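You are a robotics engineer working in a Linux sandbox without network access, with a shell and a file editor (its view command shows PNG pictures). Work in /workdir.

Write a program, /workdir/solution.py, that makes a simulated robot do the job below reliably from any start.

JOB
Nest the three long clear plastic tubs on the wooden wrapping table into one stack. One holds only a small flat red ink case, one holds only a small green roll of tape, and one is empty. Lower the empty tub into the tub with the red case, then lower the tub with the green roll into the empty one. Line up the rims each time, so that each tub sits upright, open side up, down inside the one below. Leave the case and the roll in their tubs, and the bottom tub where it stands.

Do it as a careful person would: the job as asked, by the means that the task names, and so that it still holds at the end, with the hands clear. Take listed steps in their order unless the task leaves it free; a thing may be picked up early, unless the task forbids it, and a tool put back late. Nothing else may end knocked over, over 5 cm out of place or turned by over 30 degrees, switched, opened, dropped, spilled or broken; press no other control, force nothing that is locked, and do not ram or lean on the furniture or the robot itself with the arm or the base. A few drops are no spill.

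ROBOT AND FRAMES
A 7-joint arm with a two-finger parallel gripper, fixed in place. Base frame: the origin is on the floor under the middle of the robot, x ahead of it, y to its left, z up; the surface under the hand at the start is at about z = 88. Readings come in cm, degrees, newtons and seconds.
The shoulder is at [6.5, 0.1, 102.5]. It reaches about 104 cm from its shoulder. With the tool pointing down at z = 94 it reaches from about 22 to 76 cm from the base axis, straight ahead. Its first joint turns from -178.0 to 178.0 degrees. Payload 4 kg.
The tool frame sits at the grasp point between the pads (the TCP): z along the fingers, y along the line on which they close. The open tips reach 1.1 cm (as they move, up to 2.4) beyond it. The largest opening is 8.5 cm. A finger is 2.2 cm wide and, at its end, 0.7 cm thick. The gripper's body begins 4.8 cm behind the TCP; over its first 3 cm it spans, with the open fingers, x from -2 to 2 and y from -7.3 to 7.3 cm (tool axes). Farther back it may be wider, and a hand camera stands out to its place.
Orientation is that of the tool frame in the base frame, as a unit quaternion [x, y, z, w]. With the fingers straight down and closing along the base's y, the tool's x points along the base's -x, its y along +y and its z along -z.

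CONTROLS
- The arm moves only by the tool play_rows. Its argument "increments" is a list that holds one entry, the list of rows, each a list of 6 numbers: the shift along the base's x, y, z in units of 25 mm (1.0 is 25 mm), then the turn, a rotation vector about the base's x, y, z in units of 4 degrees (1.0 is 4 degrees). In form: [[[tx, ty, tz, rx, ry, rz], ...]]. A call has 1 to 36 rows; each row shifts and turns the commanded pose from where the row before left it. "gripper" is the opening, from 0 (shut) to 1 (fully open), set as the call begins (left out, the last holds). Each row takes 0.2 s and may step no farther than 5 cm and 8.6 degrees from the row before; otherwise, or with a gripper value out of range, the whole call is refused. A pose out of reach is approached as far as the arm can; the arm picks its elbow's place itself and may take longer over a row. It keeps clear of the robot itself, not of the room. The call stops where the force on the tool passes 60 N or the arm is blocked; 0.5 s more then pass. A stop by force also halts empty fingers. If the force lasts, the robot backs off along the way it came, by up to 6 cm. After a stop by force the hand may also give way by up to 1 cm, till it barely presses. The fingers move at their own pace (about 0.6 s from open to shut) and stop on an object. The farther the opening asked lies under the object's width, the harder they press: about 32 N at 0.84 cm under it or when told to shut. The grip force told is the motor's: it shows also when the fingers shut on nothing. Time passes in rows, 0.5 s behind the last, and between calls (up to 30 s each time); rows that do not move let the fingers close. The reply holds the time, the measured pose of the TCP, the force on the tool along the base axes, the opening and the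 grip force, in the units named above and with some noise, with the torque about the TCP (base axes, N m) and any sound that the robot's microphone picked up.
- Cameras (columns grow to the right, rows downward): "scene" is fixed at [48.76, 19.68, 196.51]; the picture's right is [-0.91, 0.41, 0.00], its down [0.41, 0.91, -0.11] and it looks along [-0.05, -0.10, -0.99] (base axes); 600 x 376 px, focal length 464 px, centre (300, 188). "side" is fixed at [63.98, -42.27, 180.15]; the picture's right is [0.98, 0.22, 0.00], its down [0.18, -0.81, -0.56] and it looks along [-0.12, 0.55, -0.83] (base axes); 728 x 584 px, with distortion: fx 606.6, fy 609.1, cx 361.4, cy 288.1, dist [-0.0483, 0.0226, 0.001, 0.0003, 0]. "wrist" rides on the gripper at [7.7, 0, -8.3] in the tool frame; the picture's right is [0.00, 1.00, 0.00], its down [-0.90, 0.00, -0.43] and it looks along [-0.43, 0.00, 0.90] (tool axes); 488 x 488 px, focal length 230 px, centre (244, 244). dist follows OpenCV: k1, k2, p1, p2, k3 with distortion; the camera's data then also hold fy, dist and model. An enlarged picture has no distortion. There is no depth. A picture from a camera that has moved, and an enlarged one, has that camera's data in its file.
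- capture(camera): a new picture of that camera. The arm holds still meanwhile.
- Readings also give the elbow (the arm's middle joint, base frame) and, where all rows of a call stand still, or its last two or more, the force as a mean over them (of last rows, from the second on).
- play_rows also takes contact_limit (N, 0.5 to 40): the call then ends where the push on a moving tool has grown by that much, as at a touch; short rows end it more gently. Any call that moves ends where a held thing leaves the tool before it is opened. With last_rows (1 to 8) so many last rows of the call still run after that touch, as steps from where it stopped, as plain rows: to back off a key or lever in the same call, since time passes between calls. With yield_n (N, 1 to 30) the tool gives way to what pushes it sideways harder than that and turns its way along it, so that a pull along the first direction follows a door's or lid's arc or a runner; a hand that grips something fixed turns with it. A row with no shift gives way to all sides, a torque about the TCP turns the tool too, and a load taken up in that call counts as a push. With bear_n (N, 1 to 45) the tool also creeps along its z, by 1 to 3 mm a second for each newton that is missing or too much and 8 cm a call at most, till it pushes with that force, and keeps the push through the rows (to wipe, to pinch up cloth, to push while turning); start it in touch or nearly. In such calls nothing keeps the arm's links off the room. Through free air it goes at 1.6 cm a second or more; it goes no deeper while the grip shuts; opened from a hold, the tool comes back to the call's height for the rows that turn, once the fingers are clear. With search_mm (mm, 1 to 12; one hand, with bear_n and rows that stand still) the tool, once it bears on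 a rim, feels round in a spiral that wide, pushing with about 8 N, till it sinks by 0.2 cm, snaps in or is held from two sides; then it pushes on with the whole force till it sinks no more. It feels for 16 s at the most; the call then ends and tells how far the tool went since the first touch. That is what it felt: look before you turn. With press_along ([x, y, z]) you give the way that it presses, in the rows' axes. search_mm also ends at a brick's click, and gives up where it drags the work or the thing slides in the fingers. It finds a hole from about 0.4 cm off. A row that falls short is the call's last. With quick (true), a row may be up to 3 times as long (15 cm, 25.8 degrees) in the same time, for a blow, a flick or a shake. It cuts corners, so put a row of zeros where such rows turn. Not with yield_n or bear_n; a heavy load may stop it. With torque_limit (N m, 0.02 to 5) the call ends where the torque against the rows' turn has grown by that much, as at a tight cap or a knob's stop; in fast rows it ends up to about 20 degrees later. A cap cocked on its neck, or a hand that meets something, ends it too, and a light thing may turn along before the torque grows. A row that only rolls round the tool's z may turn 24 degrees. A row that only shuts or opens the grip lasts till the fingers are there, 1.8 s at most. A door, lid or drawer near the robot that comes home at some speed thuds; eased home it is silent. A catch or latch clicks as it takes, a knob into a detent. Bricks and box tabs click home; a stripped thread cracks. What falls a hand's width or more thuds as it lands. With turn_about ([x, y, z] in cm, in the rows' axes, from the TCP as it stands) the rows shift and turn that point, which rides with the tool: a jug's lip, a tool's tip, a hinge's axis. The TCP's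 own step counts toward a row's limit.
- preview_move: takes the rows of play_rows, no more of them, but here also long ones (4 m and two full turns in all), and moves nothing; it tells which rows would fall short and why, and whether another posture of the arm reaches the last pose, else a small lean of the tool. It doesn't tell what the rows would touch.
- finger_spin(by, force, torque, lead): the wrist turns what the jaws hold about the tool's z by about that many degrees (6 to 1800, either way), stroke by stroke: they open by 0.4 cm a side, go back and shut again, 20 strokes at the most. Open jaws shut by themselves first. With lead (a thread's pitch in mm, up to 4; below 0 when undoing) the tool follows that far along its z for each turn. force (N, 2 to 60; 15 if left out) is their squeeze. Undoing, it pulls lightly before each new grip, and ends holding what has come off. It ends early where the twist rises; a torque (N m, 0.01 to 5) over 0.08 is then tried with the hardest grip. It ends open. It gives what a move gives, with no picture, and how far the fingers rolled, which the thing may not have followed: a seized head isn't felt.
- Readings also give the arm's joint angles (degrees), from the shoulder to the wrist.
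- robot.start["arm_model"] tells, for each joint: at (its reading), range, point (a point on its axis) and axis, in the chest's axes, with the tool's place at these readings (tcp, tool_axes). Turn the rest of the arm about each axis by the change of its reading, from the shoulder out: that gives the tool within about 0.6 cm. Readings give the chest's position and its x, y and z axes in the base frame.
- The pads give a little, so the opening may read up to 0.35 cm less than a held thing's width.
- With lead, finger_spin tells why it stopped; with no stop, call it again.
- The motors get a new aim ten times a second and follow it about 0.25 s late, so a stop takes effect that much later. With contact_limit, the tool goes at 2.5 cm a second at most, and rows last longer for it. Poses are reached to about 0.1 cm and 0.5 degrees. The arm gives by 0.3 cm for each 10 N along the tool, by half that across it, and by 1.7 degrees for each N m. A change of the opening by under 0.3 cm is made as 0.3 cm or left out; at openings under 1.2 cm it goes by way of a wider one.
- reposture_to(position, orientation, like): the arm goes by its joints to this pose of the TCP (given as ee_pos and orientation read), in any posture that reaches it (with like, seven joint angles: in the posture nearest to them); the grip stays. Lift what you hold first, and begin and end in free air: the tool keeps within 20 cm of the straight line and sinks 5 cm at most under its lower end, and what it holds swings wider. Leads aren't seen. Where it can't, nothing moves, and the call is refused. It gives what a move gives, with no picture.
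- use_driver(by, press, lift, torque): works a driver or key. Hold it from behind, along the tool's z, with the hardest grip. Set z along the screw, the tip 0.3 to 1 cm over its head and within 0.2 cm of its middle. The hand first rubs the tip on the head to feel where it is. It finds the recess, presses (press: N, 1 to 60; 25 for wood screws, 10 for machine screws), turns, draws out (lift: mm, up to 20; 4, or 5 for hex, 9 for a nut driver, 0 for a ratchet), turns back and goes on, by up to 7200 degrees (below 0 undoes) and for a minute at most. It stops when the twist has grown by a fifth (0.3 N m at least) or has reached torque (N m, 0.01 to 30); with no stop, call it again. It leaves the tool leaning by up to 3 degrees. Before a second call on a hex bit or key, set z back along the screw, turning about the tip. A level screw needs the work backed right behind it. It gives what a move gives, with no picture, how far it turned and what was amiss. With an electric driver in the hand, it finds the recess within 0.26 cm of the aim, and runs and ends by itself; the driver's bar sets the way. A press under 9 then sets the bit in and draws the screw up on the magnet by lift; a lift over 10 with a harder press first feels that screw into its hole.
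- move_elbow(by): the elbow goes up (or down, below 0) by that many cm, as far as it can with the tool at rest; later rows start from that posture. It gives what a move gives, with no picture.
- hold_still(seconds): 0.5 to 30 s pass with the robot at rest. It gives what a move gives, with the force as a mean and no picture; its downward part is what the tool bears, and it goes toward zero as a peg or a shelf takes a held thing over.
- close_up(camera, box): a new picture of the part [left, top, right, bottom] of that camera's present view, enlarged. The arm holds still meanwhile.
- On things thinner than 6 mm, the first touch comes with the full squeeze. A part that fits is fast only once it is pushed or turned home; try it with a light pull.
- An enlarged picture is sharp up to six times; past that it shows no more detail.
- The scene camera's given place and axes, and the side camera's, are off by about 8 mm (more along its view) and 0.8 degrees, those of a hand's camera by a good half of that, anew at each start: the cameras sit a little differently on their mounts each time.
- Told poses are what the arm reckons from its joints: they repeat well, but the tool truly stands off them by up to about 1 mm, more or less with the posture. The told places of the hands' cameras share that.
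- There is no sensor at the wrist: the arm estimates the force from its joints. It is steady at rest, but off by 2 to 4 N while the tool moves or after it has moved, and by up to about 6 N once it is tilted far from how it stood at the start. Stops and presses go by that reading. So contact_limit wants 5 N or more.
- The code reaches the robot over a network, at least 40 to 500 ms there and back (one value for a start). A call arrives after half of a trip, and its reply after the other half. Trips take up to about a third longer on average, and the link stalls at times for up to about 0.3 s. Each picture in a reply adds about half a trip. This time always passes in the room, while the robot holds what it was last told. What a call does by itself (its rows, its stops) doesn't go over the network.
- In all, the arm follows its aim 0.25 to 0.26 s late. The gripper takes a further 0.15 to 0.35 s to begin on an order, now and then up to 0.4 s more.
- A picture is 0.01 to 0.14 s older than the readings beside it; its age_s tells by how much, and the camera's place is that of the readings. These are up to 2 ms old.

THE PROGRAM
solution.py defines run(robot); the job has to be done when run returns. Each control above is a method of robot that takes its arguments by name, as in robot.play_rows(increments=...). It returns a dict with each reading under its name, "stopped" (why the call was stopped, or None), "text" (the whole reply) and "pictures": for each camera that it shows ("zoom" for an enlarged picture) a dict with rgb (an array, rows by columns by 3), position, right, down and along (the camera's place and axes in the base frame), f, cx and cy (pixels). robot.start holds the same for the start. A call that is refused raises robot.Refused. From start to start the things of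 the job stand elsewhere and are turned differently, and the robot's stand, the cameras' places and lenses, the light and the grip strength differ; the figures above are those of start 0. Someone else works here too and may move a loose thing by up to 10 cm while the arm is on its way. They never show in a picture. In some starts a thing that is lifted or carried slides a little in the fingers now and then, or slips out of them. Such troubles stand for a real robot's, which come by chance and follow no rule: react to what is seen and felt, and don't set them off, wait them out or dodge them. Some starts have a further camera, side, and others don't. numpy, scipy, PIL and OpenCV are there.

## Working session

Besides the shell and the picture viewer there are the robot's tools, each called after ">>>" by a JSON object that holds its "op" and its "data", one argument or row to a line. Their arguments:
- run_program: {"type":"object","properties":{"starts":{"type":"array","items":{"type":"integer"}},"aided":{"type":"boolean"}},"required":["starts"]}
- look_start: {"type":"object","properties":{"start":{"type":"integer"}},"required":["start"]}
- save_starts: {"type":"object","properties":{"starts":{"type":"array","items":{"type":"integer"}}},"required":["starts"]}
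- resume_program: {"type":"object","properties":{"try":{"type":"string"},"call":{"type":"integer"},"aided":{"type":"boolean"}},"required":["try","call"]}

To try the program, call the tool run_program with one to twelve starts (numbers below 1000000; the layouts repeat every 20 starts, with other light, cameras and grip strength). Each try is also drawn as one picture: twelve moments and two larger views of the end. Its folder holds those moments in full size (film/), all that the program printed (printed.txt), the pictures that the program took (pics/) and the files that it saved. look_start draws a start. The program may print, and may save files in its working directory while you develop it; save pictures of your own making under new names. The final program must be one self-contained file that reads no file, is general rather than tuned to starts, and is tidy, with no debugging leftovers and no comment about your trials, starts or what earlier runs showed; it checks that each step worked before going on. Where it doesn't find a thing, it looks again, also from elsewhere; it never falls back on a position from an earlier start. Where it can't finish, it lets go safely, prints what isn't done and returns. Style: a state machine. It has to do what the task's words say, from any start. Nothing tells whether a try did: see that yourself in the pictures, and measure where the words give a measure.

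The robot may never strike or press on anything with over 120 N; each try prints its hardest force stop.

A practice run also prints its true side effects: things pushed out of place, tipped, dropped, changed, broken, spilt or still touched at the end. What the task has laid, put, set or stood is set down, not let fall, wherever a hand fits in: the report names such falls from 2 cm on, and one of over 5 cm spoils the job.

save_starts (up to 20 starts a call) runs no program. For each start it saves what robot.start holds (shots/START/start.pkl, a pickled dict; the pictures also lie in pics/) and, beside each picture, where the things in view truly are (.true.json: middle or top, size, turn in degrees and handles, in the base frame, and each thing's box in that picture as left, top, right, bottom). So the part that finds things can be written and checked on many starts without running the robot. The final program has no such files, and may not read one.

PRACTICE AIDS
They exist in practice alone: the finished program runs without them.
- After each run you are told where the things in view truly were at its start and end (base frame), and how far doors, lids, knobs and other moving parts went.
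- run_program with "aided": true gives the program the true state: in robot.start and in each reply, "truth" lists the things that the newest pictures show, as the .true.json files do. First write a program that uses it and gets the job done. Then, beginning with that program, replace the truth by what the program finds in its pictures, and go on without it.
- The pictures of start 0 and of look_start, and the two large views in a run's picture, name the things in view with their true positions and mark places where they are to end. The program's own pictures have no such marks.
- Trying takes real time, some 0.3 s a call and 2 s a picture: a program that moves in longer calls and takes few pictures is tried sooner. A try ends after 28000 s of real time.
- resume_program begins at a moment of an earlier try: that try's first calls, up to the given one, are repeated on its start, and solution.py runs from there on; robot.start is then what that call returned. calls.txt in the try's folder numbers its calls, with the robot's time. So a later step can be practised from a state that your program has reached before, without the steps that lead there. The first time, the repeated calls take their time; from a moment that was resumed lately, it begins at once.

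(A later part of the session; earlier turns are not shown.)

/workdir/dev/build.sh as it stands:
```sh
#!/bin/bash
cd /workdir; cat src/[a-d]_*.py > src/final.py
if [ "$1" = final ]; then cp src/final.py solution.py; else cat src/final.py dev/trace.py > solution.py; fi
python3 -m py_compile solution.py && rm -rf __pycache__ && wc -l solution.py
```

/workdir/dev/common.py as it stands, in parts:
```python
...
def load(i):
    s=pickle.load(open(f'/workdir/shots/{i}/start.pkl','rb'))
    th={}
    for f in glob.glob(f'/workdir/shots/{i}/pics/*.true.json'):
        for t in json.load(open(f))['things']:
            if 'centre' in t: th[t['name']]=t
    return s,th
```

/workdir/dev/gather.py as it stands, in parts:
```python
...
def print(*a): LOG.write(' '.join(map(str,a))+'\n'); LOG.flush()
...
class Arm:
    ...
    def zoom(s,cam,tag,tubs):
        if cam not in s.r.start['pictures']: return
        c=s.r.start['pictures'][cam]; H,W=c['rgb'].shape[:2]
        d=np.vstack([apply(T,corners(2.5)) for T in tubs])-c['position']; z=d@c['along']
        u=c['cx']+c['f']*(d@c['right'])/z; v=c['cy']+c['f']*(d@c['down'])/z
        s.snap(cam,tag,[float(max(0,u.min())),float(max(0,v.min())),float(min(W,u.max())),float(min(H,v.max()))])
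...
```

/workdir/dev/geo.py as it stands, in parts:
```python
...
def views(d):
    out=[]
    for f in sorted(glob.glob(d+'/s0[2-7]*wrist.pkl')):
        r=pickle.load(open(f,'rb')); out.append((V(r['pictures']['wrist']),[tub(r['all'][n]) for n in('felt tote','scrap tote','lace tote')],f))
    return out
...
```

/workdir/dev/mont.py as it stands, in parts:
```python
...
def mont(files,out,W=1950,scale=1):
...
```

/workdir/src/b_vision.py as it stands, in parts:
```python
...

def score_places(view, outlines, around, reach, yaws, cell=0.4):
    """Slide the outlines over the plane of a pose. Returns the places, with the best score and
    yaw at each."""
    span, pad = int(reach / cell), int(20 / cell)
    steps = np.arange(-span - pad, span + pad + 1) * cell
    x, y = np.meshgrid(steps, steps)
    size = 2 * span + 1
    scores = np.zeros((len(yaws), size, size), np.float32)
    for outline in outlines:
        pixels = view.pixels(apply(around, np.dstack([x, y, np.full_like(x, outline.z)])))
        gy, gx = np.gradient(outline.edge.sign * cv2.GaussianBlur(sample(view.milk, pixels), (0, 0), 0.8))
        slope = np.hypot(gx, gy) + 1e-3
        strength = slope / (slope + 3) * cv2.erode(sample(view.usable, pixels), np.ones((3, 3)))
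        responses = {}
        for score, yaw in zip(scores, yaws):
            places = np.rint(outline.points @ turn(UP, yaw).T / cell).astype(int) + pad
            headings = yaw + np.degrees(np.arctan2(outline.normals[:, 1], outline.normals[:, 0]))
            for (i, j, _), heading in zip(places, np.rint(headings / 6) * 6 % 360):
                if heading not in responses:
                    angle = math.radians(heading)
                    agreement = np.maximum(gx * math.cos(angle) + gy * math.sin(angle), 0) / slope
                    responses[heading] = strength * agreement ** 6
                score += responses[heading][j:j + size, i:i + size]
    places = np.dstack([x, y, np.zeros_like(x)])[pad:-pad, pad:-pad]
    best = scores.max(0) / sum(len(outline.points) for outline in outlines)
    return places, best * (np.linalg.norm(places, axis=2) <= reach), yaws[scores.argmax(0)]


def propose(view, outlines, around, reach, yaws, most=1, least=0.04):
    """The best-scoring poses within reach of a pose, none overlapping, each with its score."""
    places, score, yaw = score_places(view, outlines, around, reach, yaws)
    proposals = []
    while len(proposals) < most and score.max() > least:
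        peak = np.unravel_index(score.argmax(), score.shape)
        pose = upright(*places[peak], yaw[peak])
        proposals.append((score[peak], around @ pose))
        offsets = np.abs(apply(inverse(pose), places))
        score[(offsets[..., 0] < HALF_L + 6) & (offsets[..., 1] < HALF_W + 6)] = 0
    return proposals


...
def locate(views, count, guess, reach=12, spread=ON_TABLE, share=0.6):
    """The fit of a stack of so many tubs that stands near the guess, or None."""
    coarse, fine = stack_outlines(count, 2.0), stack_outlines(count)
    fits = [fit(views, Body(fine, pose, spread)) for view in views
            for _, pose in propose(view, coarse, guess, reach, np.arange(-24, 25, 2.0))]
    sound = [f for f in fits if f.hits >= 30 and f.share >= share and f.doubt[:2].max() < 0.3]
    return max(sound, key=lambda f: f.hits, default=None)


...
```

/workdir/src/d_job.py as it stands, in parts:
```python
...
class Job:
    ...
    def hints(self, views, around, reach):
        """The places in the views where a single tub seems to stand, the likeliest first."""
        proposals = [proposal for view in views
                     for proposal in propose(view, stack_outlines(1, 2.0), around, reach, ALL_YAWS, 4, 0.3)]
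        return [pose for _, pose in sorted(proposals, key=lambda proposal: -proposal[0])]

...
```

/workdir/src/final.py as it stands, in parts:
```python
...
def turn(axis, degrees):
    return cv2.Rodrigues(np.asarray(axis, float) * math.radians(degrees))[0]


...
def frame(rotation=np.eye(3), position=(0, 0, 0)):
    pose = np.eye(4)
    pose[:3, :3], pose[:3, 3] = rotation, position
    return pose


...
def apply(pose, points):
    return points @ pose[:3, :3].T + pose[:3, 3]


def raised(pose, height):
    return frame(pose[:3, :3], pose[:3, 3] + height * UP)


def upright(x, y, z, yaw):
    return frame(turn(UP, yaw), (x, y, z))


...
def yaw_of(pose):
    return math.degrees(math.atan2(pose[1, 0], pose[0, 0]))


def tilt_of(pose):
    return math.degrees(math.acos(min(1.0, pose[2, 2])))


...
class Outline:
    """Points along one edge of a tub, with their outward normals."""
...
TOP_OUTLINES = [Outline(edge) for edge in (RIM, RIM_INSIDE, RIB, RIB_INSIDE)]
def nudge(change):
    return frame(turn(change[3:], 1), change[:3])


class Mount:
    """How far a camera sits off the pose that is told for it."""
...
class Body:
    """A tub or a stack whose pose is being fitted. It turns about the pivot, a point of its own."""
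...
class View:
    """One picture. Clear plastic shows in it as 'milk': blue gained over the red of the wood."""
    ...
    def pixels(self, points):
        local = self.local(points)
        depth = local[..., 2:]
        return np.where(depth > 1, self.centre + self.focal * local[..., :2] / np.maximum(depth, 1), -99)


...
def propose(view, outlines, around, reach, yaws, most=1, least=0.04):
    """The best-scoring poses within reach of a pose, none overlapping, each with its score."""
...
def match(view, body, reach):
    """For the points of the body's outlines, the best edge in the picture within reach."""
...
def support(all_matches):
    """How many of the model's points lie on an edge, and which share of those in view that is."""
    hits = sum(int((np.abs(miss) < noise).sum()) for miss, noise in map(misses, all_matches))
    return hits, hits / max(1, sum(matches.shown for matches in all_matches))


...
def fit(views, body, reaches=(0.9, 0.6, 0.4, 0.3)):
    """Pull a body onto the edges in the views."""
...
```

```bash
cd /workdir && python3 dev/summ.py 016; for s in 0 1 2 3 4 7 8 9 10 12; do echo == $s; grep -A9 MISCHIEF runs/016_start$s/log.txt | grep -E "MISCHIEF|truth" | cut -c1-230; done; for s in 0 7; do grep -A14 "STATE lost" runs/016_start$s/log.txt | cut -c1-200; done
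```

```text
016_start0 122s Sv Ca f a g l c A A e s r v f a g l LOST v | -0.3,0.1,-1 | slide 0.0 0.1 | dz 5.4 14.7 red moved 0.3 []  
016_start1 92s Sv Ca f a g l LOST f SEARCH |  | slide -0.2 | dz 1.5 0.0 red moved 0.0 ['empty', 'green'] the empty tub wasn't found standing on the table 
016_start2 154s Sv Ca f a f a g l c A A e s r v f a g l LOST f a g l c A A A e s r v | -0.3,-0.0,1 0.0,-0.1,0 | slide 0.9 0.7 0.4 | dz 5.4 10.9 red moved 3.3 []  
016_start3 262s Sv Ca f a g l c A A e s r v f a g l LOST f a g l c A A e s r v | 0.2,0.1,0 0.1,0.1,0 | slide 1.3 0.3 0.5 | dz 5.4 10.9 red moved 0.2 []  
016_start4 183s Sv Ca f a(10,0) g l LOST f a(30,16) g l c A A A e s r v f a g l c A A e s r v | 0.0,0.0,0 -0.1,0.1,1 | slide -0.1 0.0 1.0 | dz 5.4 10.9 red moved 2.2 []  
016_start7 136s Sv Ca f a g l c A A e s r v f a(20,0) g l LOST v | 0.0,0.3,-1 | slide 0.1 0.1 | dz 5.4 14.7 red moved 0.1 []  
016_start8 96s Sv Ca f a g l LOST f SEARCH |  | slide -0.1 | dz 1.5 0.0 red moved 0.0 ['empty', 'green'] the empty tub wasn't found standing on the table 
016_start9 158s Sv Ca f a f a g l LOST f a g l c A A e s r v f a g l c A A e s r v | 0.2,0.1,0 0.0,0.1,0 | slide -0.1 0.1 0.0 | dz 5.4 10.9 red moved 0.2 []  
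016_start10 220s Sv Ca f a g l PB FS f a g l LOST v SEARCH a g l c A A A e s r v f a g l c A A e s r v | 0.0,-0.1,-1 0.1,-0.1,0 | slide -0.1 0.2 0.7 | dz 5.5 10.9 red moved 1.2 []  
016_start12 161s Sv Ca f a g l c A A e s r v f a g l LOST f | -0.2,0.1,-1 | slide -0.1 -0.0 | dz 5.4 1.5 red moved 0.2 ['green'] the arm can't carry the green tub from where it stands 
== 0
MISCHIEF drop green 0.89
        truth {'empty': ([44.6, 13.4, 99.9], -125.0, 0), 'green': ([44.4, 13.7, 109.2], -126.0, 32), 'roll': ([45.3, 12.8, 102.3], -126.0, 32)}
== 1
MISCHIEF drop empty 0.56
        truth {'empty': ([59.2, -8.9, 97.4], 4.0, 81)}
        truth {'empty': ([59.1, -9.5, 96.0], 7.0, 86)}
== 2
MISCHIEF drop green 0.33
        truth {'empty': ([51.2, 11.6, 100.0], -144.0, 0), 'green': ([36.9, 30.3, 94.7], 46.0, 2), 'red': ([51.2, 11.6, 94.5], 36.0, 0), 'roll': ([36.8, 30.8, 89.6], 60.0, 2)}
        truth {'green': ([37.0, 30.4, 94.5], 46.0, 0), 'roll': ([37.0, 30.8, 89.3], 60.0, 0)}
== 3
MISCHIEF drop green 0.0
        truth {'green': ([27.3, 40.0, 95.0], 71.0, 4), 'roll': ([28.8, 39.9, 89.8], 80.0, 4)}
        truth {'green': ([27.4, 40.0, 94.5], 71.0, 0), 'roll': ([28.5, 40.0, 89.3], 80.0, 0)}
== 4
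MISCHIEF drop empty 0.11
        truth {'empty': ([65.8, -0.1, 94.5], -122.0, 0), 'red': ([47.5, 13.2, 94.5], 54.0, 0)}
== 7
MISCHIEF drop green 0.89
        truth {'empty': ([36.8, 24.0, 99.9], 47.0, 0), 'green': ([36.5, 24.2, 109.2], -133.0, 31), 'red': ([36.8, 24.0, 94.5], -133.0, 0), 'roll': ([37.4, 23.2, 102.3], -134.0, 31)}
== 8
MISCHIEF drop empty 0.0
        truth {'empty': ([61.3, 2.8, 96.2], 64.0, 85)}
        truth {'empty': ([61.2, 2.9, 96.0], 64.0, 86)}
== 9
MISCHIEF drop empty 0.22
        truth {'empty': ([61.9, 2.3, 95.1], 44.0, 2), 'red': ([46.6, 18.5, 94.5], -134.0, 0)}
        truth {'empty': ([62.1, 2.0, 94.5], 43.0, 0)}
== 10
MISCHIEF drop empty 0.89
        truth {'empty': ([54.9, 11.8, 107.5], 36.0, 0)}
== 12
MISCHIEF drop green 0.67
        truth {'empty': ([52.8, 19.3, 99.9], 52.0, 0), 'green': ([37.2, 37.3, 98.6], -145.0, 62)}
        truth {'green': ([35.4, 40.3, 96.0], -148.0, 86)}
STATE lost 
   93 play 111.3 [36.35, 19.86, 123.57] F [0.1, 0.9, -0.9] w 2.6 [28, -14, 3, 91, -10, 73, 31]  
   94 play 113.3 [36.33, 19.87, 131.5] F [-0.5, 0.3, -1.2] w 2.6 [28, -10, 3, 73, -10, 87, 29]  
   95 play 114.9 [36.35, 19.86, 131.53] F [1.4, 0.8, -1.6] w 8.52 [28, -10, 3, 73, -10, 87, 29]  
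STATE verify 
   97 play 117.5 [41.67, 12.72, 126.92] F [0.2, 1.3, 0.7] w 8.52 [19, 14, -1, 49, 0, 118, -3]  
      locate 1 [ 44.5  13.5 101. ] 55.0 228 0.71   red err [-0.01 -0.09 -0.  ] -0.0 tilt 0.0/0
   100 play 120.6 [43.1, 10.73, 127.09] F [-0.3, 1.8, -0.1] w 8.52 [20, 14, 8, 48, -2, 118, 53]  
      locate 1 [ 44.5  13.4 101. ] 55.2 196 0.63   red err [ 0.   -0.08 -0.  ] -0.2 tilt 0.0/0
STATE finish 
   102 play 121.9 [43.11, 10.73, 127.06] F [-0.2, 1.7, -0.1] w 8.52 [20, 14, 7, 48, -2, 118, 52]  
END []  {'scene': [0.19, -0.53, -1.49, -0.4, 0.23, 0.13], 'wrist': [-0.05, 0.02, 0.39, -0.05, 0.1, 0.23], 'side': [0.19, -0.77, -0.4, -0.08, -0.58, -0.06]} cpu 7.7
STATE lost 
   94 play 125.0 [29.46, 30.93, 123.47] F [1.2, -1.4, 0.9] w 2.59 [22, -1, -36, 76, 8, 86, -10]  
   95 play 127.0 [29.43, 30.91, 131.5] F [0.0, -1.0, 1.4] w 2.59 [27, 4, -38, 56, 13, 103, -11]  
   96 play 128.8 [29.43, 30.91, 131.47] F [-0.2, -1.0, 1.6] w 8.52 [27, 4, -38, 56, 13, 103, -11]  
STATE verify 
   98 play 130.9 [34.45, 22.54, 127.08] F [-0.6, -2.0, 1.1] w 8.52 [16, 14, -35, 51, 9, 117, -13]  
      locate None
   101 play 134.4 [36.63, 21.34, 126.91] F [1.7, -0.4, 1.7] w 8.52 [29, 13, -10, 49, 3, 118, 46]  
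      locate 1 [ 36.9  24.1 101. ] 47.2 212 0.65   red err [-0.11  0.04 -0.  ] -0.2 tilt 0.0/0
STATE finish 
   103 play 135.9 [36.62, 21.34, 126.93] F [1.7, -0.5, 1.7] w 8.52 [28, 13, -10, 49, 3, 118, 46]  
END []  {'scene': [-0.06, -0.03, -1.32, 0.13, 0.0, 0.05], 'wrist': [-0.01, -0.02, -0.09, -0.26, -0.26, -0.16], 'side': [-0.0, 0.03, -1.01, 0.15, -0.08, 0.11]} cpu 7.7
```

```bash
cd /workdir && cat dev/mont.py; ls runs/016_start0/pics | tail -12 | tr '\n' ' '; echo; ls runs/016_start8/pics | grep png | tail -12 | tr '\n' ' '; echo; ls runs/016_start12/pics | grep png| tail -8 | tr '\n' ' '; cat runs/016_start0/pics/098_zoom.json | head -c 700; echo; grep -B14 -A12 "STATE put_back" runs/016_start10/log.txt | cut -c1-200
```

```text
import cv2,glob,numpy as np,sys
def mont(files,out,W=1950,scale=1):
    ims=[]
    for f in files:
        a=cv2.imread(f) if isinstance(f,str) else f
        if scale!=1: a=cv2.resize(a,None,fx=scale,fy=scale,interpolation=cv2.INTER_AREA)
        if isinstance(f,str): cv2.putText(a,f.split('/')[-1],(4,14),0,.5,(0,255,255),1)
        ims.append(a)
    rows=[[]]
    for a in ims:
        if sum(b.shape[1] for b in rows[-1])+a.shape[1]>W+5 and rows[-1]: rows.append([])
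        rows[-1].append(a)
    H=sum(max(b.shape[0] for b in r) for r in rows); WW=max(sum(b.shape[1] for b in r) for r in rows)
    o=np.zeros((H,WW,3),np.uint8);y=0
    for r in rows:
        x=0
        for b in r: o[y:y+b.shape[0],x:x+b.shape[1]]=b;x+=b.shape[1]
        y+=max(b.shape[0] for b in r)
    cv2.imwrite(out,o)
if __name__=='__main__':
    mont(sys.argv[2:],'/workdir/dev/a.png',scale=float(sys.argv[1]))
100_zoom.json 100_zoom.png 106_zoom.json 106_zoom.png 107_zoom.json 107_zoom.png 108_zoom.json 108_zoom.png 115_zoom.json 115_zoom.png 118_zoom.json 118_zoom.png 
064_zoom.png 065_zoom.png 072_zoom.png 076_zoom.png 077_zoom.png 078_zoom.png 082_zoom.png 083_zoom.png 084_zoom.png 089_zoom.png 090_zoom.png 091_zoom.png 
101_zoom.png 104_zoom.png 105_zoom.png 106_zoom.png 112_zoom.png 113_zoom.png 114_zoom.png 121_zoom.png {"position": [27.22, 40.29, 134.54], "right": [0.7035, -0.7048, 0.0917], "down": [-0.6986, -0.7094, -0.0927], "along": [0.1304, 0.0011, -0.9914], "f": 229.5, "cx": 244.0, "cy": 244.0, "age_s": 0.048}
STATE approach Way(source_flip=0, stack_flip=0, side=-1, pitch=30, lean=0)
   33 play 50.3 [65.41, -10.55, 112.99] F [0.4, -0.4, 0.6] w 3.84 [13, 24, 22, 69, 11, 65, -53]  
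      locate 1 [ 71.8  -5.7 101. ] -53.5 101 0.98   empty err [0.31 0.12 0.01] 0.5 tilt 0.0/0
   35 play 51.9 [65.28, -10.51, 105.48] F [0.2, -0.1, 0.1] w 3.84 [15, 26, 22, 81, 13, 52, -57]  
      locate 1 [ 71.8  -5.7 101. ] -53.5 92 0.96   empty err [0.29 0.11 0.01] 0.5 tilt 0.0/0
   37 play 56.3 [65.4, -10.54, 99.03] F [-0.3, -1.4, 0.7] w 3.84 [15, 29, 23, 88, 13, 42, -60]  
      locate 1 [ 71.8  -5.8 101. ] -53.5 47 1.0   empty err [0.26 0.12 0.01] 0.5 tilt 0.0/0
STATE grasp 
   39 play 58.1 [65.37, -10.53, 99.03] F [0.8, -1.8, -0.4] w 0.4 [15, 29, 23, 88, 13, 42, -60]  
        truth {'empty': ([72.1, -5.9, 94.5], -54.0, 0)}
STATE lift 
   40 play 60.0 [65.38, -10.49, 103.13] F [-1.2, -0.8, 2.2] w 0.4 [15, 27, 23, 84, 13, 48, -58]  
        truth {'empty': ([72.4, -5.6, 94.5], -54.0, 0)}
      locate_held 3 [ 72.2  -5.6 101. ] -53.6 532 0.61 [0.29, 0.74, 0.62] [ 0.1  0.3 -4.1 -0.1  0.1  0.1] empty err [ 0.12  0.15 -0.04] -0.4 tilt 0.2/0
STATE put_back 
   44 play 63.3 [65.06, -10.75, 103.13] F [-1.4, 0.3, -1.4] w 0.4 [15, 26, 23, 85, 13, 48, -58] stopped in row 8: the force on the tool changed by as much as was asked; the commanded pose now lies on 
        truth {'empty': ([72.1, -5.9, 94.5], -54.0, 0)}
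   45 play 66.0 [65.08, -10.64, 103.24] F [-0.5, -0.6, -1.4] w 2.6 [15, 26, 23, 84, 13, 48, -58]  
        truth {'empty': ([72.1, -5.8, 94.5], -54.0, 0)}
   46 play 67.8 [65.0, -10.72, 111.26] F [-0.5, 0.6, -1.8] w 2.6 [14, 24, 22, 74, 12, 61, -54]  
   47 play 69.5 [65.03, -10.67, 111.22] F [-0.6, 0.4, -1.3] w 8.51 [14, 24, 22, 73, 12, 61, -54]  
STATE find_stack 
   49 play 73.0 [50.33, 13.63, 120.06] F [-0.3, -0.5, 0.1] w 8.51 [17, 23, 0, 48, 0, 108, -2]  
      locate 1 [ 52.3  14.2 101. ] 47.0 148 0.98   red err [ 0.1  -0.12 -0.  ] 0.0 tilt 0.0/0
STATE find_source 
   54 play 76.5 [55.84, -4.44, 113.03] F [-1.0, 0.4, -1.5] w 8.51 [2, 4, 8, 94, -2, 52, 3]  
      locate 1 [ 71.8  -5.7 101. ] -53.8 116 0.85   empty err [0.21 0.18 0.01] -0.2 tilt 0.0/0
```

```bash
cd /workdir && r=runs/016_start; python3 dev/mont.py 0.62 ${r}0/pics/106_zoom.png ${r}0/pics/107_zoom.png ${r}0/pics/115_zoom.png ${r}0/pics/118_zoom.png ${r}8/pics/072_zoom.png ${r}8/pics/076_zoom.png ${r}8/pics/077_zoom.png ${r}8/pics/078_zoom.png ${r}12/pics/121_zoom.png ${r}12/pics/112_zoom.png ${r}12/pics/113_zoom.png; grep -A8 "STATE find_source" runs/016_start12/log.txt | tail -9 | cut -c1-160
```

```text
STATE find_source 
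   97 play 153.4 [44.0, 24.45, 118.42] F [1.3, -0.2, 1.3] w 8.53 [27, 21, -10, 56, 4, 103, -6]  
        truth {'roll': ([34.8, 38.6, 89.2], 163.0, 180)}
      locate 1 [ 52.8  19.3 101. ] 52.4 144 0.99   red err [-0.    0.01  0.  ] -0.4 tilt 0.0/0
STATE plan 
   99 play 155.6 [44.1, 24.4, 123.37] F [-0.3, 0.3, -0.1] w 8.53 [28, 24, -10, 42, 4, 114, -6]  
   100 repo 157.6 [43.75, 24.26, 123.45] F [-0.5, 0.2, 0.1] w 8.53 [36, 14, 5, 57, -1, 100, -3]  
   101 play 158.8 [43.78, 24.16, 123.47] F [0.8, 0.9, 0.0] w 8.53 [36, 14, 4, 57, -1, 100, -3]  
   102 repo 159.9 [43.78, 24.16, 123.46] F [0.8, 0.9, -0.2] w 8.53 [36, 14, 4, 57, -1, 100, -3]  
```

View /workdir/dev/a.png

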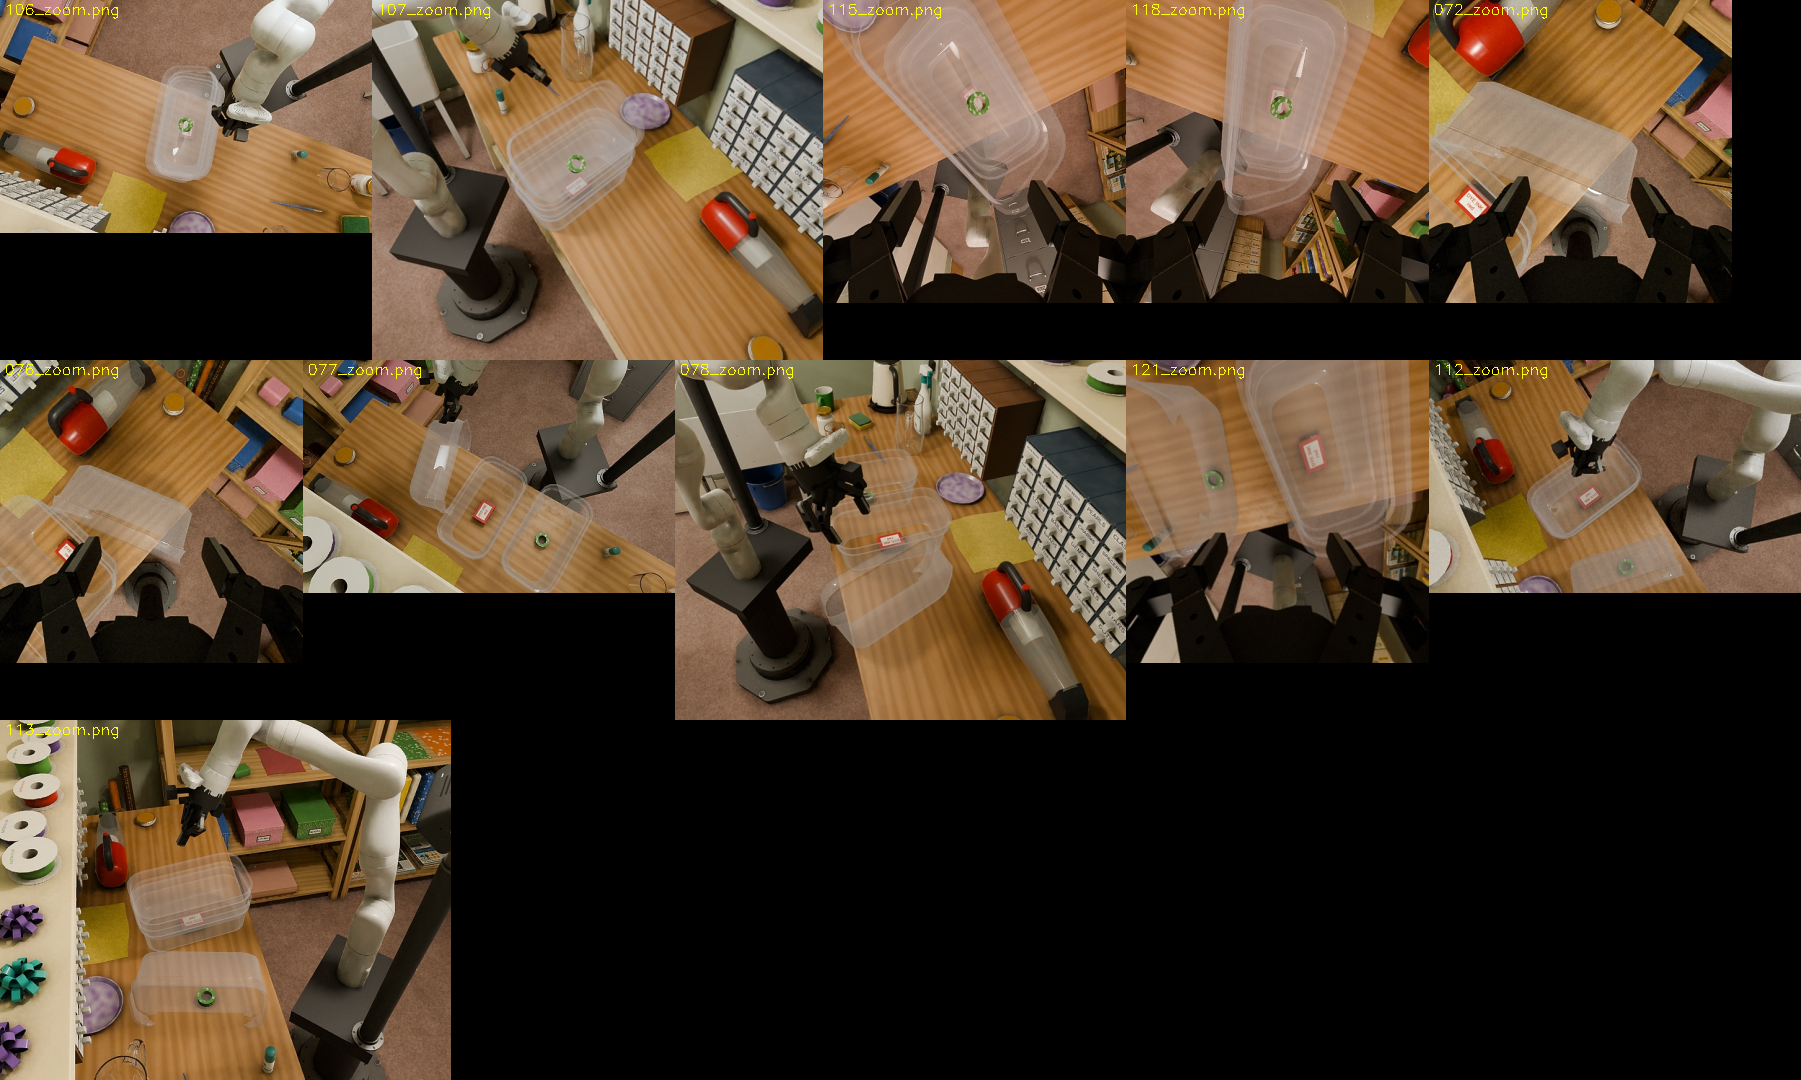

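```bash
cd /workdir && cat > dev/off.py <<'E'
import sys,re,json,ast,glob,time,importlib.util,numpy as np,cv2
sp=importlib.util.spec_from_file_location('S','/workdir/src/final.py'); S=importlib.util.module_from_spec(sp); sp.loader.exec_module(S)
def mounts(d):
    l=[x for x in open(d+'/log.txt') if x.startswith('END')][0]
    m=ast.literal_eval(l[l.index('{'):l.index('}')+1]); out={}
    for k,v in m.items(): out[k]=S.Mount(1); out[k].change=np.array(v)
    return out
def view(d,png,M):
    j=json.load(open(png[:-4]+'.json')); j['rgb']=cv2.imread(png)[...,::-1]
    name='wrist'
    for k in ('scene','side'):
        if k in M and np.linalg.norm(np.subtract(json.load(open(f'{d}/pics/000_{k}.json'))['position'],j['position']))<0.5: name=k
    v=S.View(j,M[name],name=='wrist'); v.name=name; v.png=png; return v
def truth(d):
    th={}
    for l in open(d+'/log.txt'):
        if l.strip().startswith('truth'): th.update(ast.literal_eval(l.strip()[6:]))
    return th
def pics(d): return sorted(glob.glob(d+'/pics/*zoom.png'))
def draw(v,poses,outl=None):
    im=np.ascontiguousarray(v.rgb[...,::-1].astype(np.uint8))
    for p,c in zip(poses,[(0,255,0),(255,0,0),(0,0,255)]):
        for o in outl or [S.TOP_OUTLINES[0]]:
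            for q in v.pixels(S.apply(p,o.points)): cv2.circle(im,(int(round(q[0])),int(round(q[1]))),1,c,-1)
    return im
E
cat > dev/t_ver.py <<'E'
from off import *
for d in sorted(glob.glob('/workdir/runs/01[346]_*')):
    th=truth(d); 
    if th['green'][0][2]<103: continue
    M=mounts(d); v=view(d,pics(d)[-1],M)
    r=th['red']; red=S.upright(r[0][0],r[0][1],101,r[1]); seat=S.raised(red,2*S.NEST)
    out=[]
    for o in S.TOP_OUTLINES:
        m=S.match(v,S.Body([o],seat,S.LOOSE),0.3); out.append(S.support([m])[1])
    f=S.fit([v],S.Body(S.TOP_OUTLINES,seat,S.ON_TABLE),(0.4,0.3))
    g=S.fit([v],S.Body(S.TOP_OUTLINES[:1],seat,S.ON_TABLE),(0.4,0.3))
    m=g.matches[0]
    print(d[-12:],th['green'][0][2],np.round(out,2),'all',f.hits,round(f.share,2),'rim',g.hits,round(g.share,2))
E
cd dev && python3 t_ver.py
```

```text
s/013_start0 105.4 [0.4  0.41 0.42 0.42] all 272 0.89 rim 67 0.99
/013_start11 105.4 [0.11 0.11 0.2  0.23] all 236 0.77 rim 62 0.94
/013_start12 105.4 [0.91 0.71 0.28 0.72] all 204 0.67 rim 60 0.92
/013_start13 105.4 [0.1  0.06 0.2  0.44] all 219 0.76 rim 62 0.95
/013_start14 105.4 [0.88 0.92 0.73 0.76] all 233 0.85 rim 55 1.0
/013_start15 105.4 [0.85 0.74 0.61 0.73] all 261 0.81 rim 70 1.0
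/013_start16 105.4 [0.25 0.35 0.37 0.43] all 253 0.8 rim 62 0.94
/013_start17 105.4 [0.88 0.84 0.48 0.81] all 248 0.79 rim 65 0.98
/013_start18 105.4 [0.89 0.65 0.59 0.74] all 255 0.77 rim 72 0.97
/013_start19 105.4 [0.78 0.62 0.55 0.87] all 251 0.83 rim 67 0.99
s/013_start2 105.4 [0.12 0.04 0.17 0.14] all 238 0.81 rim 61 0.95
s/013_start5 105.4 [0.57 0.55 0.53 0.58] all 236 0.86 rim 60 0.97
/014_start21 105.4 [0.72 0.68 0.33 0.56] all 222 0.69 rim 66 0.96
/014_start23 105.4 [0.14 0.07 0.31 0.49] all 220 0.7 rim 69 0.96
/014_start24 105.4 [0.08 0.14 0.35 0.17] all 257 0.78 rim 71 0.96
/014_start27 105.4 [0.45 0.37 0.34 0.41] all 246 0.82 rim 66 1.0
/014_start28 105.4 [0.14 0.08 0.19 0.44] all 212 0.76 rim 55 0.95
/014_start29 105.4 [0.52 0.47 0.32 0.51] all 210 0.73 rim 60 0.95
/014_start30 105.4 [0.25 0.19 0.33 0.24] all 256 0.82 rim 61 0.95
/014_start41 105.4 [0.81 0.73 0.39 0.5 ] all 213 0.69 rim 64 0.94
/014_start43 105.4 [0.93 0.81 0.47 0.76] all 220 0.79 rim 57 0.95
/014_start44 105.4 [0.72 0.66 0.17 0.64] all 223 0.67 rim 68 0.92
/014_start47 105.4 [0.98 0.94 0.69 0.84] all 253 0.86 rim 64 1.0
/014_start48 105.4 [0.61 0.59 0.46 0.58] all 245 0.78 rim 64 0.97
s/016_start0 109.2 [0.05 0.03 0.03 0.01] all 47 0.16 rim 15 0.23
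/016_start10 105.4 [0.66 0.62 0.22 0.48] all 236 0.77 rim 62 0.95
s/016_start2 105.4 [0.9  0.86 0.49 0.79] all 224 0.81 rim 58 1.0
s/016_start3 105.4 [0.84 0.81 0.65 0.69] all 248 0.83 rim 68 0.97
s/016_start4 105.4 [0.32 0.22 0.24 0.35] all 250 0.82 rim 68 0.99
s/016_start7 109.2 [0.01 0.04 0.12 0.  ] all 30 0.09 rim 38 0.49
s/016_start9 105.4 [0.79 0.78 0.4  0.54] all 243 0.78 rim 67 0.97
```

```bash
cd /workdir/dev && cat > t_askew.py <<'E'
from off import *
import itertools
def locate_askew(views, mouth, verbose=True):
    coarse=[S.Outline(S.RIM,0,2.0)]
    t=time.time(); props=[]
    for roll,pitch,height in itertools.product(range(-40,41,8),(-16,-8,0,8,16),(8,11,14)):
        around=S.raised(mouth,height)@S.nudge(np.array([0,0,0,roll,pitch,0.]))
        props+=S.propose(views[0],coarse,around,10,np.arange(-30,31,3.0))
    props.sort(key=lambda p:-p[0]); t1=time.time()
    fits=[S.fit(views,S.Body(S.TOP_OUTLINES,p,S.LOOSE)) for _,p in props[:40]]
    order=np.argsort([-f.hits for f in fits])
    print('time',round(t1-t,1),round(time.time()-t1,1))
    for i in order[:5]:
        f=fits[i]; print('  ',i,round(props[i][0],2),f.hits,round(f.share,2),[round(S.support([m])[1],2) for m in f.matches],S.apply(f.pose,-6.5*S.UP).round(1),round(S.yaw_of(f.pose)),round(S.tilt_of(f.pose)))
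    return fits[order[0]]
if __name__=='__main__':
  ims=[]
  for d,cnt in (('016_start0',2),('016_start7',2),('014_start21',2),('014_start21',3)):
    d='/workdir/runs/'+d; th=truth(d); M=mounts(d); vs=[view(d,p,M) for p in pics(d)[-5:]]
    vs=[v for v in vs[::-1]]
    w=[v for v in vs if v.name=='wrist'][:2]; fx=[v for v in vs if v.name!='wrist']
    if '014' in d: w=w[:1]; fx=[]
    r=th['red']; red=S.upright(r[0][0],r[0][1],101,r[1]); mouth=S.raised(red,(cnt-1)*S.NEST)
    print(d,th['green'],[v.name for v in w+fx])
    f=locate_askew(w+fx,mouth)
    if '016' in d: ims+=[draw(v,[f.pose]) for v in w+fx]
  import mont; mont.mont(ims,'/workdir/dev/a.png',scale=0.75)
E
python3 t_askew.py
```

```text
/workdir/runs/016_start0 ([44.4, 13.7, 109.2], -126.0, 32) ['wrist', 'wrist', 'side', 'scene']
time 3.8 1.4
   5 0.39 363 0.28 [0.35, 0.21, 0.2, 0.34] [ 43.2  12.2 107.4] 54 25
   3 0.41 310 0.24 [0.34, 0.27, 0.16, 0.22] [ 43.   12.3 109. ] 57 29
   2 0.41 289 0.24 [0.44, 0.19, 0.12, 0.24] [ 44.3  14.3 110. ] 56 32
   9 0.39 288 0.21 [0.18, 0.27, 0.22, 0.17] [ 43.6   8.6 107.1] 55 40
   18 0.37 272 0.2 [0.18, 0.26, 0.23, 0.13] [ 44.   11.4 105.7] 52 33
/workdir/runs/016_start7 ([36.5, 24.2, 109.2], -133.0, 31) ['wrist', 'wrist', 'side', 'scene']
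time 3.4 1.4
   16 0.41 361 0.28 [0.28, 0.29, 0.25, 0.29] [ 37.1  24.8 107.1] -133 23
   5 0.45 360 0.29 [0.39, 0.27, 0.29, 0.21] [ 36.2  24.7 110.2] -132 31
   24 0.4 342 0.26 [0.2, 0.23, 0.3, 0.31] [ 36.8  24.7 107.7] -132 24
   1 0.48 303 0.22 [0.25, 0.23, 0.19, 0.21] [ 34.2  21.8 107.4] -130 24
   17 0.41 263 0.19 [0.25, 0.17, 0.18, 0.18] [ 34.   21.7 108.9] -127 33
/workdir/runs/014_start21 ([48.0, 20.1, 105.4], -138.0, 0) ['wrist']
time 3.5 0.3
   4 0.4 174 0.6 [0.6] [ 50.3  19.1 106.6] 42 29
   0 0.42 133 0.41 [0.41] [ 44.8  20.5 107. ] 42 29
   38 0.35 123 0.36 [0.36] [ 46.1  18.3 105. ] 36 18
   16 0.39 118 0.39 [0.39] [ 44.1  18.6 108.6] 42 26
   19 0.39 114 0.32 [0.32] [ 47.3  17.5 105.4] 34 42
/workdir/runs/014_start21 ([48.0, 20.1, 105.4], -138.0, 0) ['wrist']
time 3.5 0.3
   1 0.32 92 0.39 [0.39] [ 51.1  20.8 111.3] 43 39
   17 0.27 89 0.36 [0.36] [ 41.2  17.8 112.5] 46 31
   5 0.32 80 0.32 [0.32] [ 52.   21.4 110.6] 41 35
   4 0.32 79 0.3 [0.3] [ 42.5  17.3 111.2] 45 42
   13 0.29 79 0.34 [0.34] [ 51.5  26.6 111.3] 33 31
```

```bash
cd /workdir/dev && cat > t_ask2.py <<'E'
from off import *
ims=[]
for d in ('016_start0','016_start7'):
    d='/workdir/runs/'+d; th=truth(d); M=mounts(d); vs=[view(d,p,M) for p in pics(d)[-5:]][::-1]
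    vs=[v for v in vs if v.name=='wrist'][:2]+[v for v in vs if v.name!='wrist']
    c,yaw,tilt=th['green']; best=None
    for sg in (1,-1):
        R=S.turn(S.UP,yaw)@S.turn(S.X,sg*tilt); p=S.frame(R,np.array(c)+6.5*R[:,2])
        f=S.fit(vs,S.Body(S.TOP_OUTLINES,p,(0.3,0.3,0.3,1,1,1)),(0.5,0.4,0.3))
        print(sg,f.hits,round(f.share,2),[[round(S.support([S.match(v,S.Body([o],f.pose,S.LOOSE),0.3)])[1],2) for o in S.TOP_OUTLINES] for v in vs],p[:3,3].round(1))
        if not best or f.hits>best.hits: best=f
    ims+=[draw(v,[best.pose]) for v in vs[:2]]
import mont; mont.mont(ims,'/workdir/dev/a.png',scale=1)
E
python3 t_ask2.py
```

```text
1 199 0.16 [[0.23, 0.05, 0.56, 0.25], [0.03, 0.15, 0.06, 0.24], [0.32, 0.19, 0.06, 0.06], [0.12, 0.09, 0.12, 0.05]] [ 41.6  15.7 114.7]
-1 714 0.57 [[0.92, 0.55, 0.75, 0.46], [0.98, 0.3, 0.73, 0.32], [0.68, 0.13, 0.6, 0.59], [0.69, 0.47, 0.78, 0.35]] [ 47.2  11.7 114.7]
1 176 0.14 [[0.06, 0.02, 0.34, 0.04], [0.16, 0.09, 0.46, 0.14], [0.12, 0.14, 0.2, 0.2], [0.12, 0.07, 0.1, 0.05]] [ 34.1  26.5 114.8]
-1 813 0.63 [[0.76, 0.47, 0.77, 0.57], [0.69, 0.25, 0.93, 0.51], [0.97, 0.7, 0.8, 0.59], [0.69, 0.44, 0.44, 0.47]] [ 38.9  21.9 114.8]
```

View /workdir/dev/a.png

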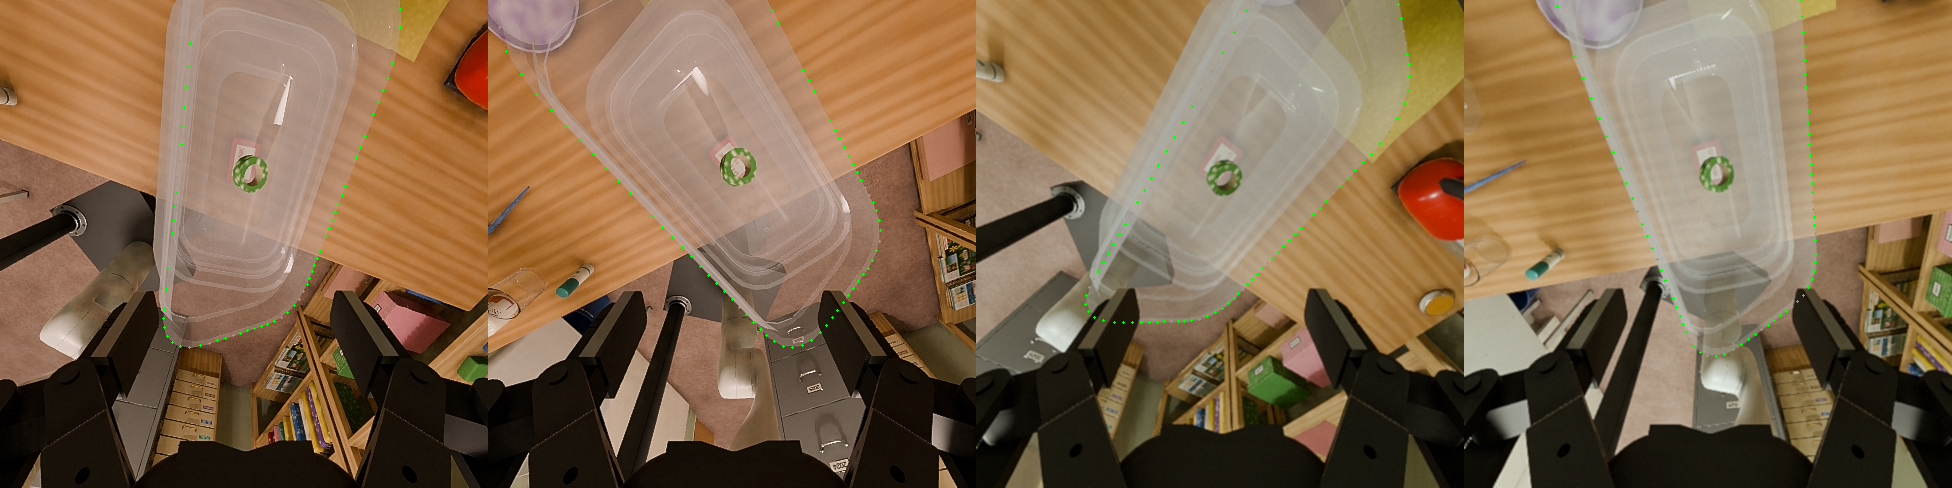

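```bash
cd /workdir && python3 - <<'E'
p='src/b_vision.py'; s=open(p).read()
s=s.replace('''def score_places(view, outlines, around, reach, yaws, cell=0.4):''','''def score_places(views, outlines, around, reach, yaws, cell):''')
s=s.replace('''    for outline in outlines:
        pixels = view.pixels(apply(around, np.dstack''','''    for view, outline in itertools.product(views, outlines):
        pixels = view.pixels(apply(around, np.dstack''')
s=s.replace('''best = scores.max(0) / sum(len(outline.points) for outline in outlines)''','''best = scores.max(0) / sum(len(outline.points) for outline in outlines) / len(views)''')
s=s.replace('''def propose(view, outlines, around, reach, yaws, most=1, least=0.04):''','''def propose(views, outlines, around, reach, yaws, most=1, least=0.04, cell=0.4):''')
s=s.replace('''score_places(view, outlines, around, reach, yaws)
''','''score_places(views, outlines, around, reach, yaws, cell)
''')
s=s.replace("propose(view, coarse","propose([view], coarse")
open(p,'w').write(s)
p='src/d_job.py'; s=open(p).read()
s=s.replace("propose(view, stack_outlines","propose([view], stack_outlines")
open(p,'w').write(s)
E
dev/build.sh; cd dev; cat > t_askew.py <<'E'
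from off import *
import itertools
def locate_askew(views, mouth, cell, outl):
    t=time.time(); props=[]
    for roll,pitch,height in itertools.product(range(-40,41,8),(-16,-8,0,8,16),np.arange(7,15,1.5)):
        around=S.raised(mouth,height)@S.nudge(np.array([0,0,0,roll,pitch,0.]))
        props+=S.propose(views,outl,around,10,np.arange(-24,25,4.0),cell=cell)
    props.sort(key=lambda p:-p[0]); t1=time.time()
    fits=[S.fit(views,S.Body(S.TOP_OUTLINES,S.fit(views,S.Body(S.TOP_OUTLINES[:1],p,S.LOOSE),(1.2,0.9,0.6)).pose,S.LOOSE),(0.5,0.4,0.3)) for _,p in props[:30]]
    order=np.argsort([-f.hits for f in fits])
    print('time',round(t1-t,1),round(time.time()-t1,1))
    for i in order[:3]:
        f=fits[i]; print('  ',i,round(props[i][0],2),f.hits,round(f.share,2),[round(S.support([m])[1],2) for m in f.matches],S.apply(f.pose,-6.5*S.UP).round(1),round(S.yaw_of(f.pose)),round(S.tilt_of(f.pose)))
    return fits[order[0]]
if __name__=='__main__':
  for d,cnt in (('016_start0',2),('016_start7',2)):
    d='/workdir/runs/'+d; th=truth(d); M=mounts(d); vs=[view(d,p,M) for p in pics(d)[-5:]][::-1]
    w=[v for v in vs if v.name=='wrist'][:2]; fx=[v for v in vs if v.name!='wrist']
    r=th['red']; red=S.upright(r[0][0],r[0][1],101,r[1]); mouth=S.raised(red,(cnt-1)*S.NEST)
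    print(d,th['green'],[v.name for v in w+fx])
    for cell,outl in ((0.6,[S.Outline(S.RIM,0,2.0)]),(0.8,[S.Outline(S.RIM,0,2.0)]),(0.6,[S.Outline(S.RIM,0,2.0),S.Outline(S.RIB,0,2.0)])):
        f=locate_askew(w+fx,mouth,cell,outl)
E
python3 t_askew.py
```

```text
1049 solution.py
/workdir/runs/016_start0 ([44.4, 13.7, 109.2], -126.0, 32) ['wrist', 'wrist', 'side', 'scene']
time 12.0 1.1
   3 0.42 723 0.57 [0.67, 0.56, 0.51, 0.57] [ 44.3  13.9 109.2] 54 32
   2 0.46 723 0.58 [0.68, 0.56, 0.51, 0.57] [ 44.3  13.9 109.2] 54 32
   21 0.38 721 0.57 [0.68, 0.56, 0.51, 0.56] [ 44.3  13.9 109.2] 54 32
time 8.4 1.2
   2 0.46 725 0.58 [0.68, 0.56, 0.51, 0.57] [ 44.3  13.9 109.2] 54 32
   10 0.43 723 0.57 [0.67, 0.56, 0.51, 0.57] [ 44.3  13.9 109.2] 54 32
   24 0.4 722 0.57 [0.67, 0.55, 0.51, 0.58] [ 44.3  13.9 109.2] 54 32
time 25.1 1.2
   0 0.46 723 0.58 [0.68, 0.56, 0.51, 0.57] [ 44.3  13.9 109.2] 54 32
   7 0.38 723 0.57 [0.67, 0.56, 0.51, 0.57] [ 44.3  13.9 109.2] 54 32
   11 0.38 721 0.57 [0.68, 0.56, 0.51, 0.56] [ 44.3  13.9 109.2] 54 32
/workdir/runs/016_start7 ([36.5, 24.2, 109.2], -133.0, 31) ['wrist', 'wrist', 'side', 'scene']
time 12.2 1.2
   11 0.39 813 0.63 [0.64, 0.61, 0.77, 0.51] [ 36.5  24.3 109.3] -132 31
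   16 0.38 813 0.63 [0.64, 0.61, 0.77, 0.51] [ 36.5  24.3 109.3] -132 31
   18 0.38 813 0.63 [0.64, 0.6, 0.77, 0.52] [ 36.5  24.3 109.3] -132 32
time 8.4 1.2
   0 0.49 811 0.63 [0.64, 0.6, 0.76, 0.51] [ 36.5  24.3 109.3] -132 31
   15 0.4 811 0.63 [0.64, 0.6, 0.76, 0.51] [ 36.5  24.3 109.3] -132 31
   20 0.39 811 0.63 [0.64, 0.6, 0.77, 0.51] [ 36.5  24.3 109.3] -132 31
time 24.6 1.3
   6 0.37 818 0.64 [0.64, 0.61, 0.78, 0.52] [ 36.5  24.3 109.3] -132 31
   18 0.35 816 0.64 [0.62, 0.62, 0.76, 0.53] [ 36.5  24.3 109.3] -132 31
   0 0.45 811 0.63 [0.64, 0.6, 0.76, 0.51] [ 36.5  24.3 109.3] -132 31
```

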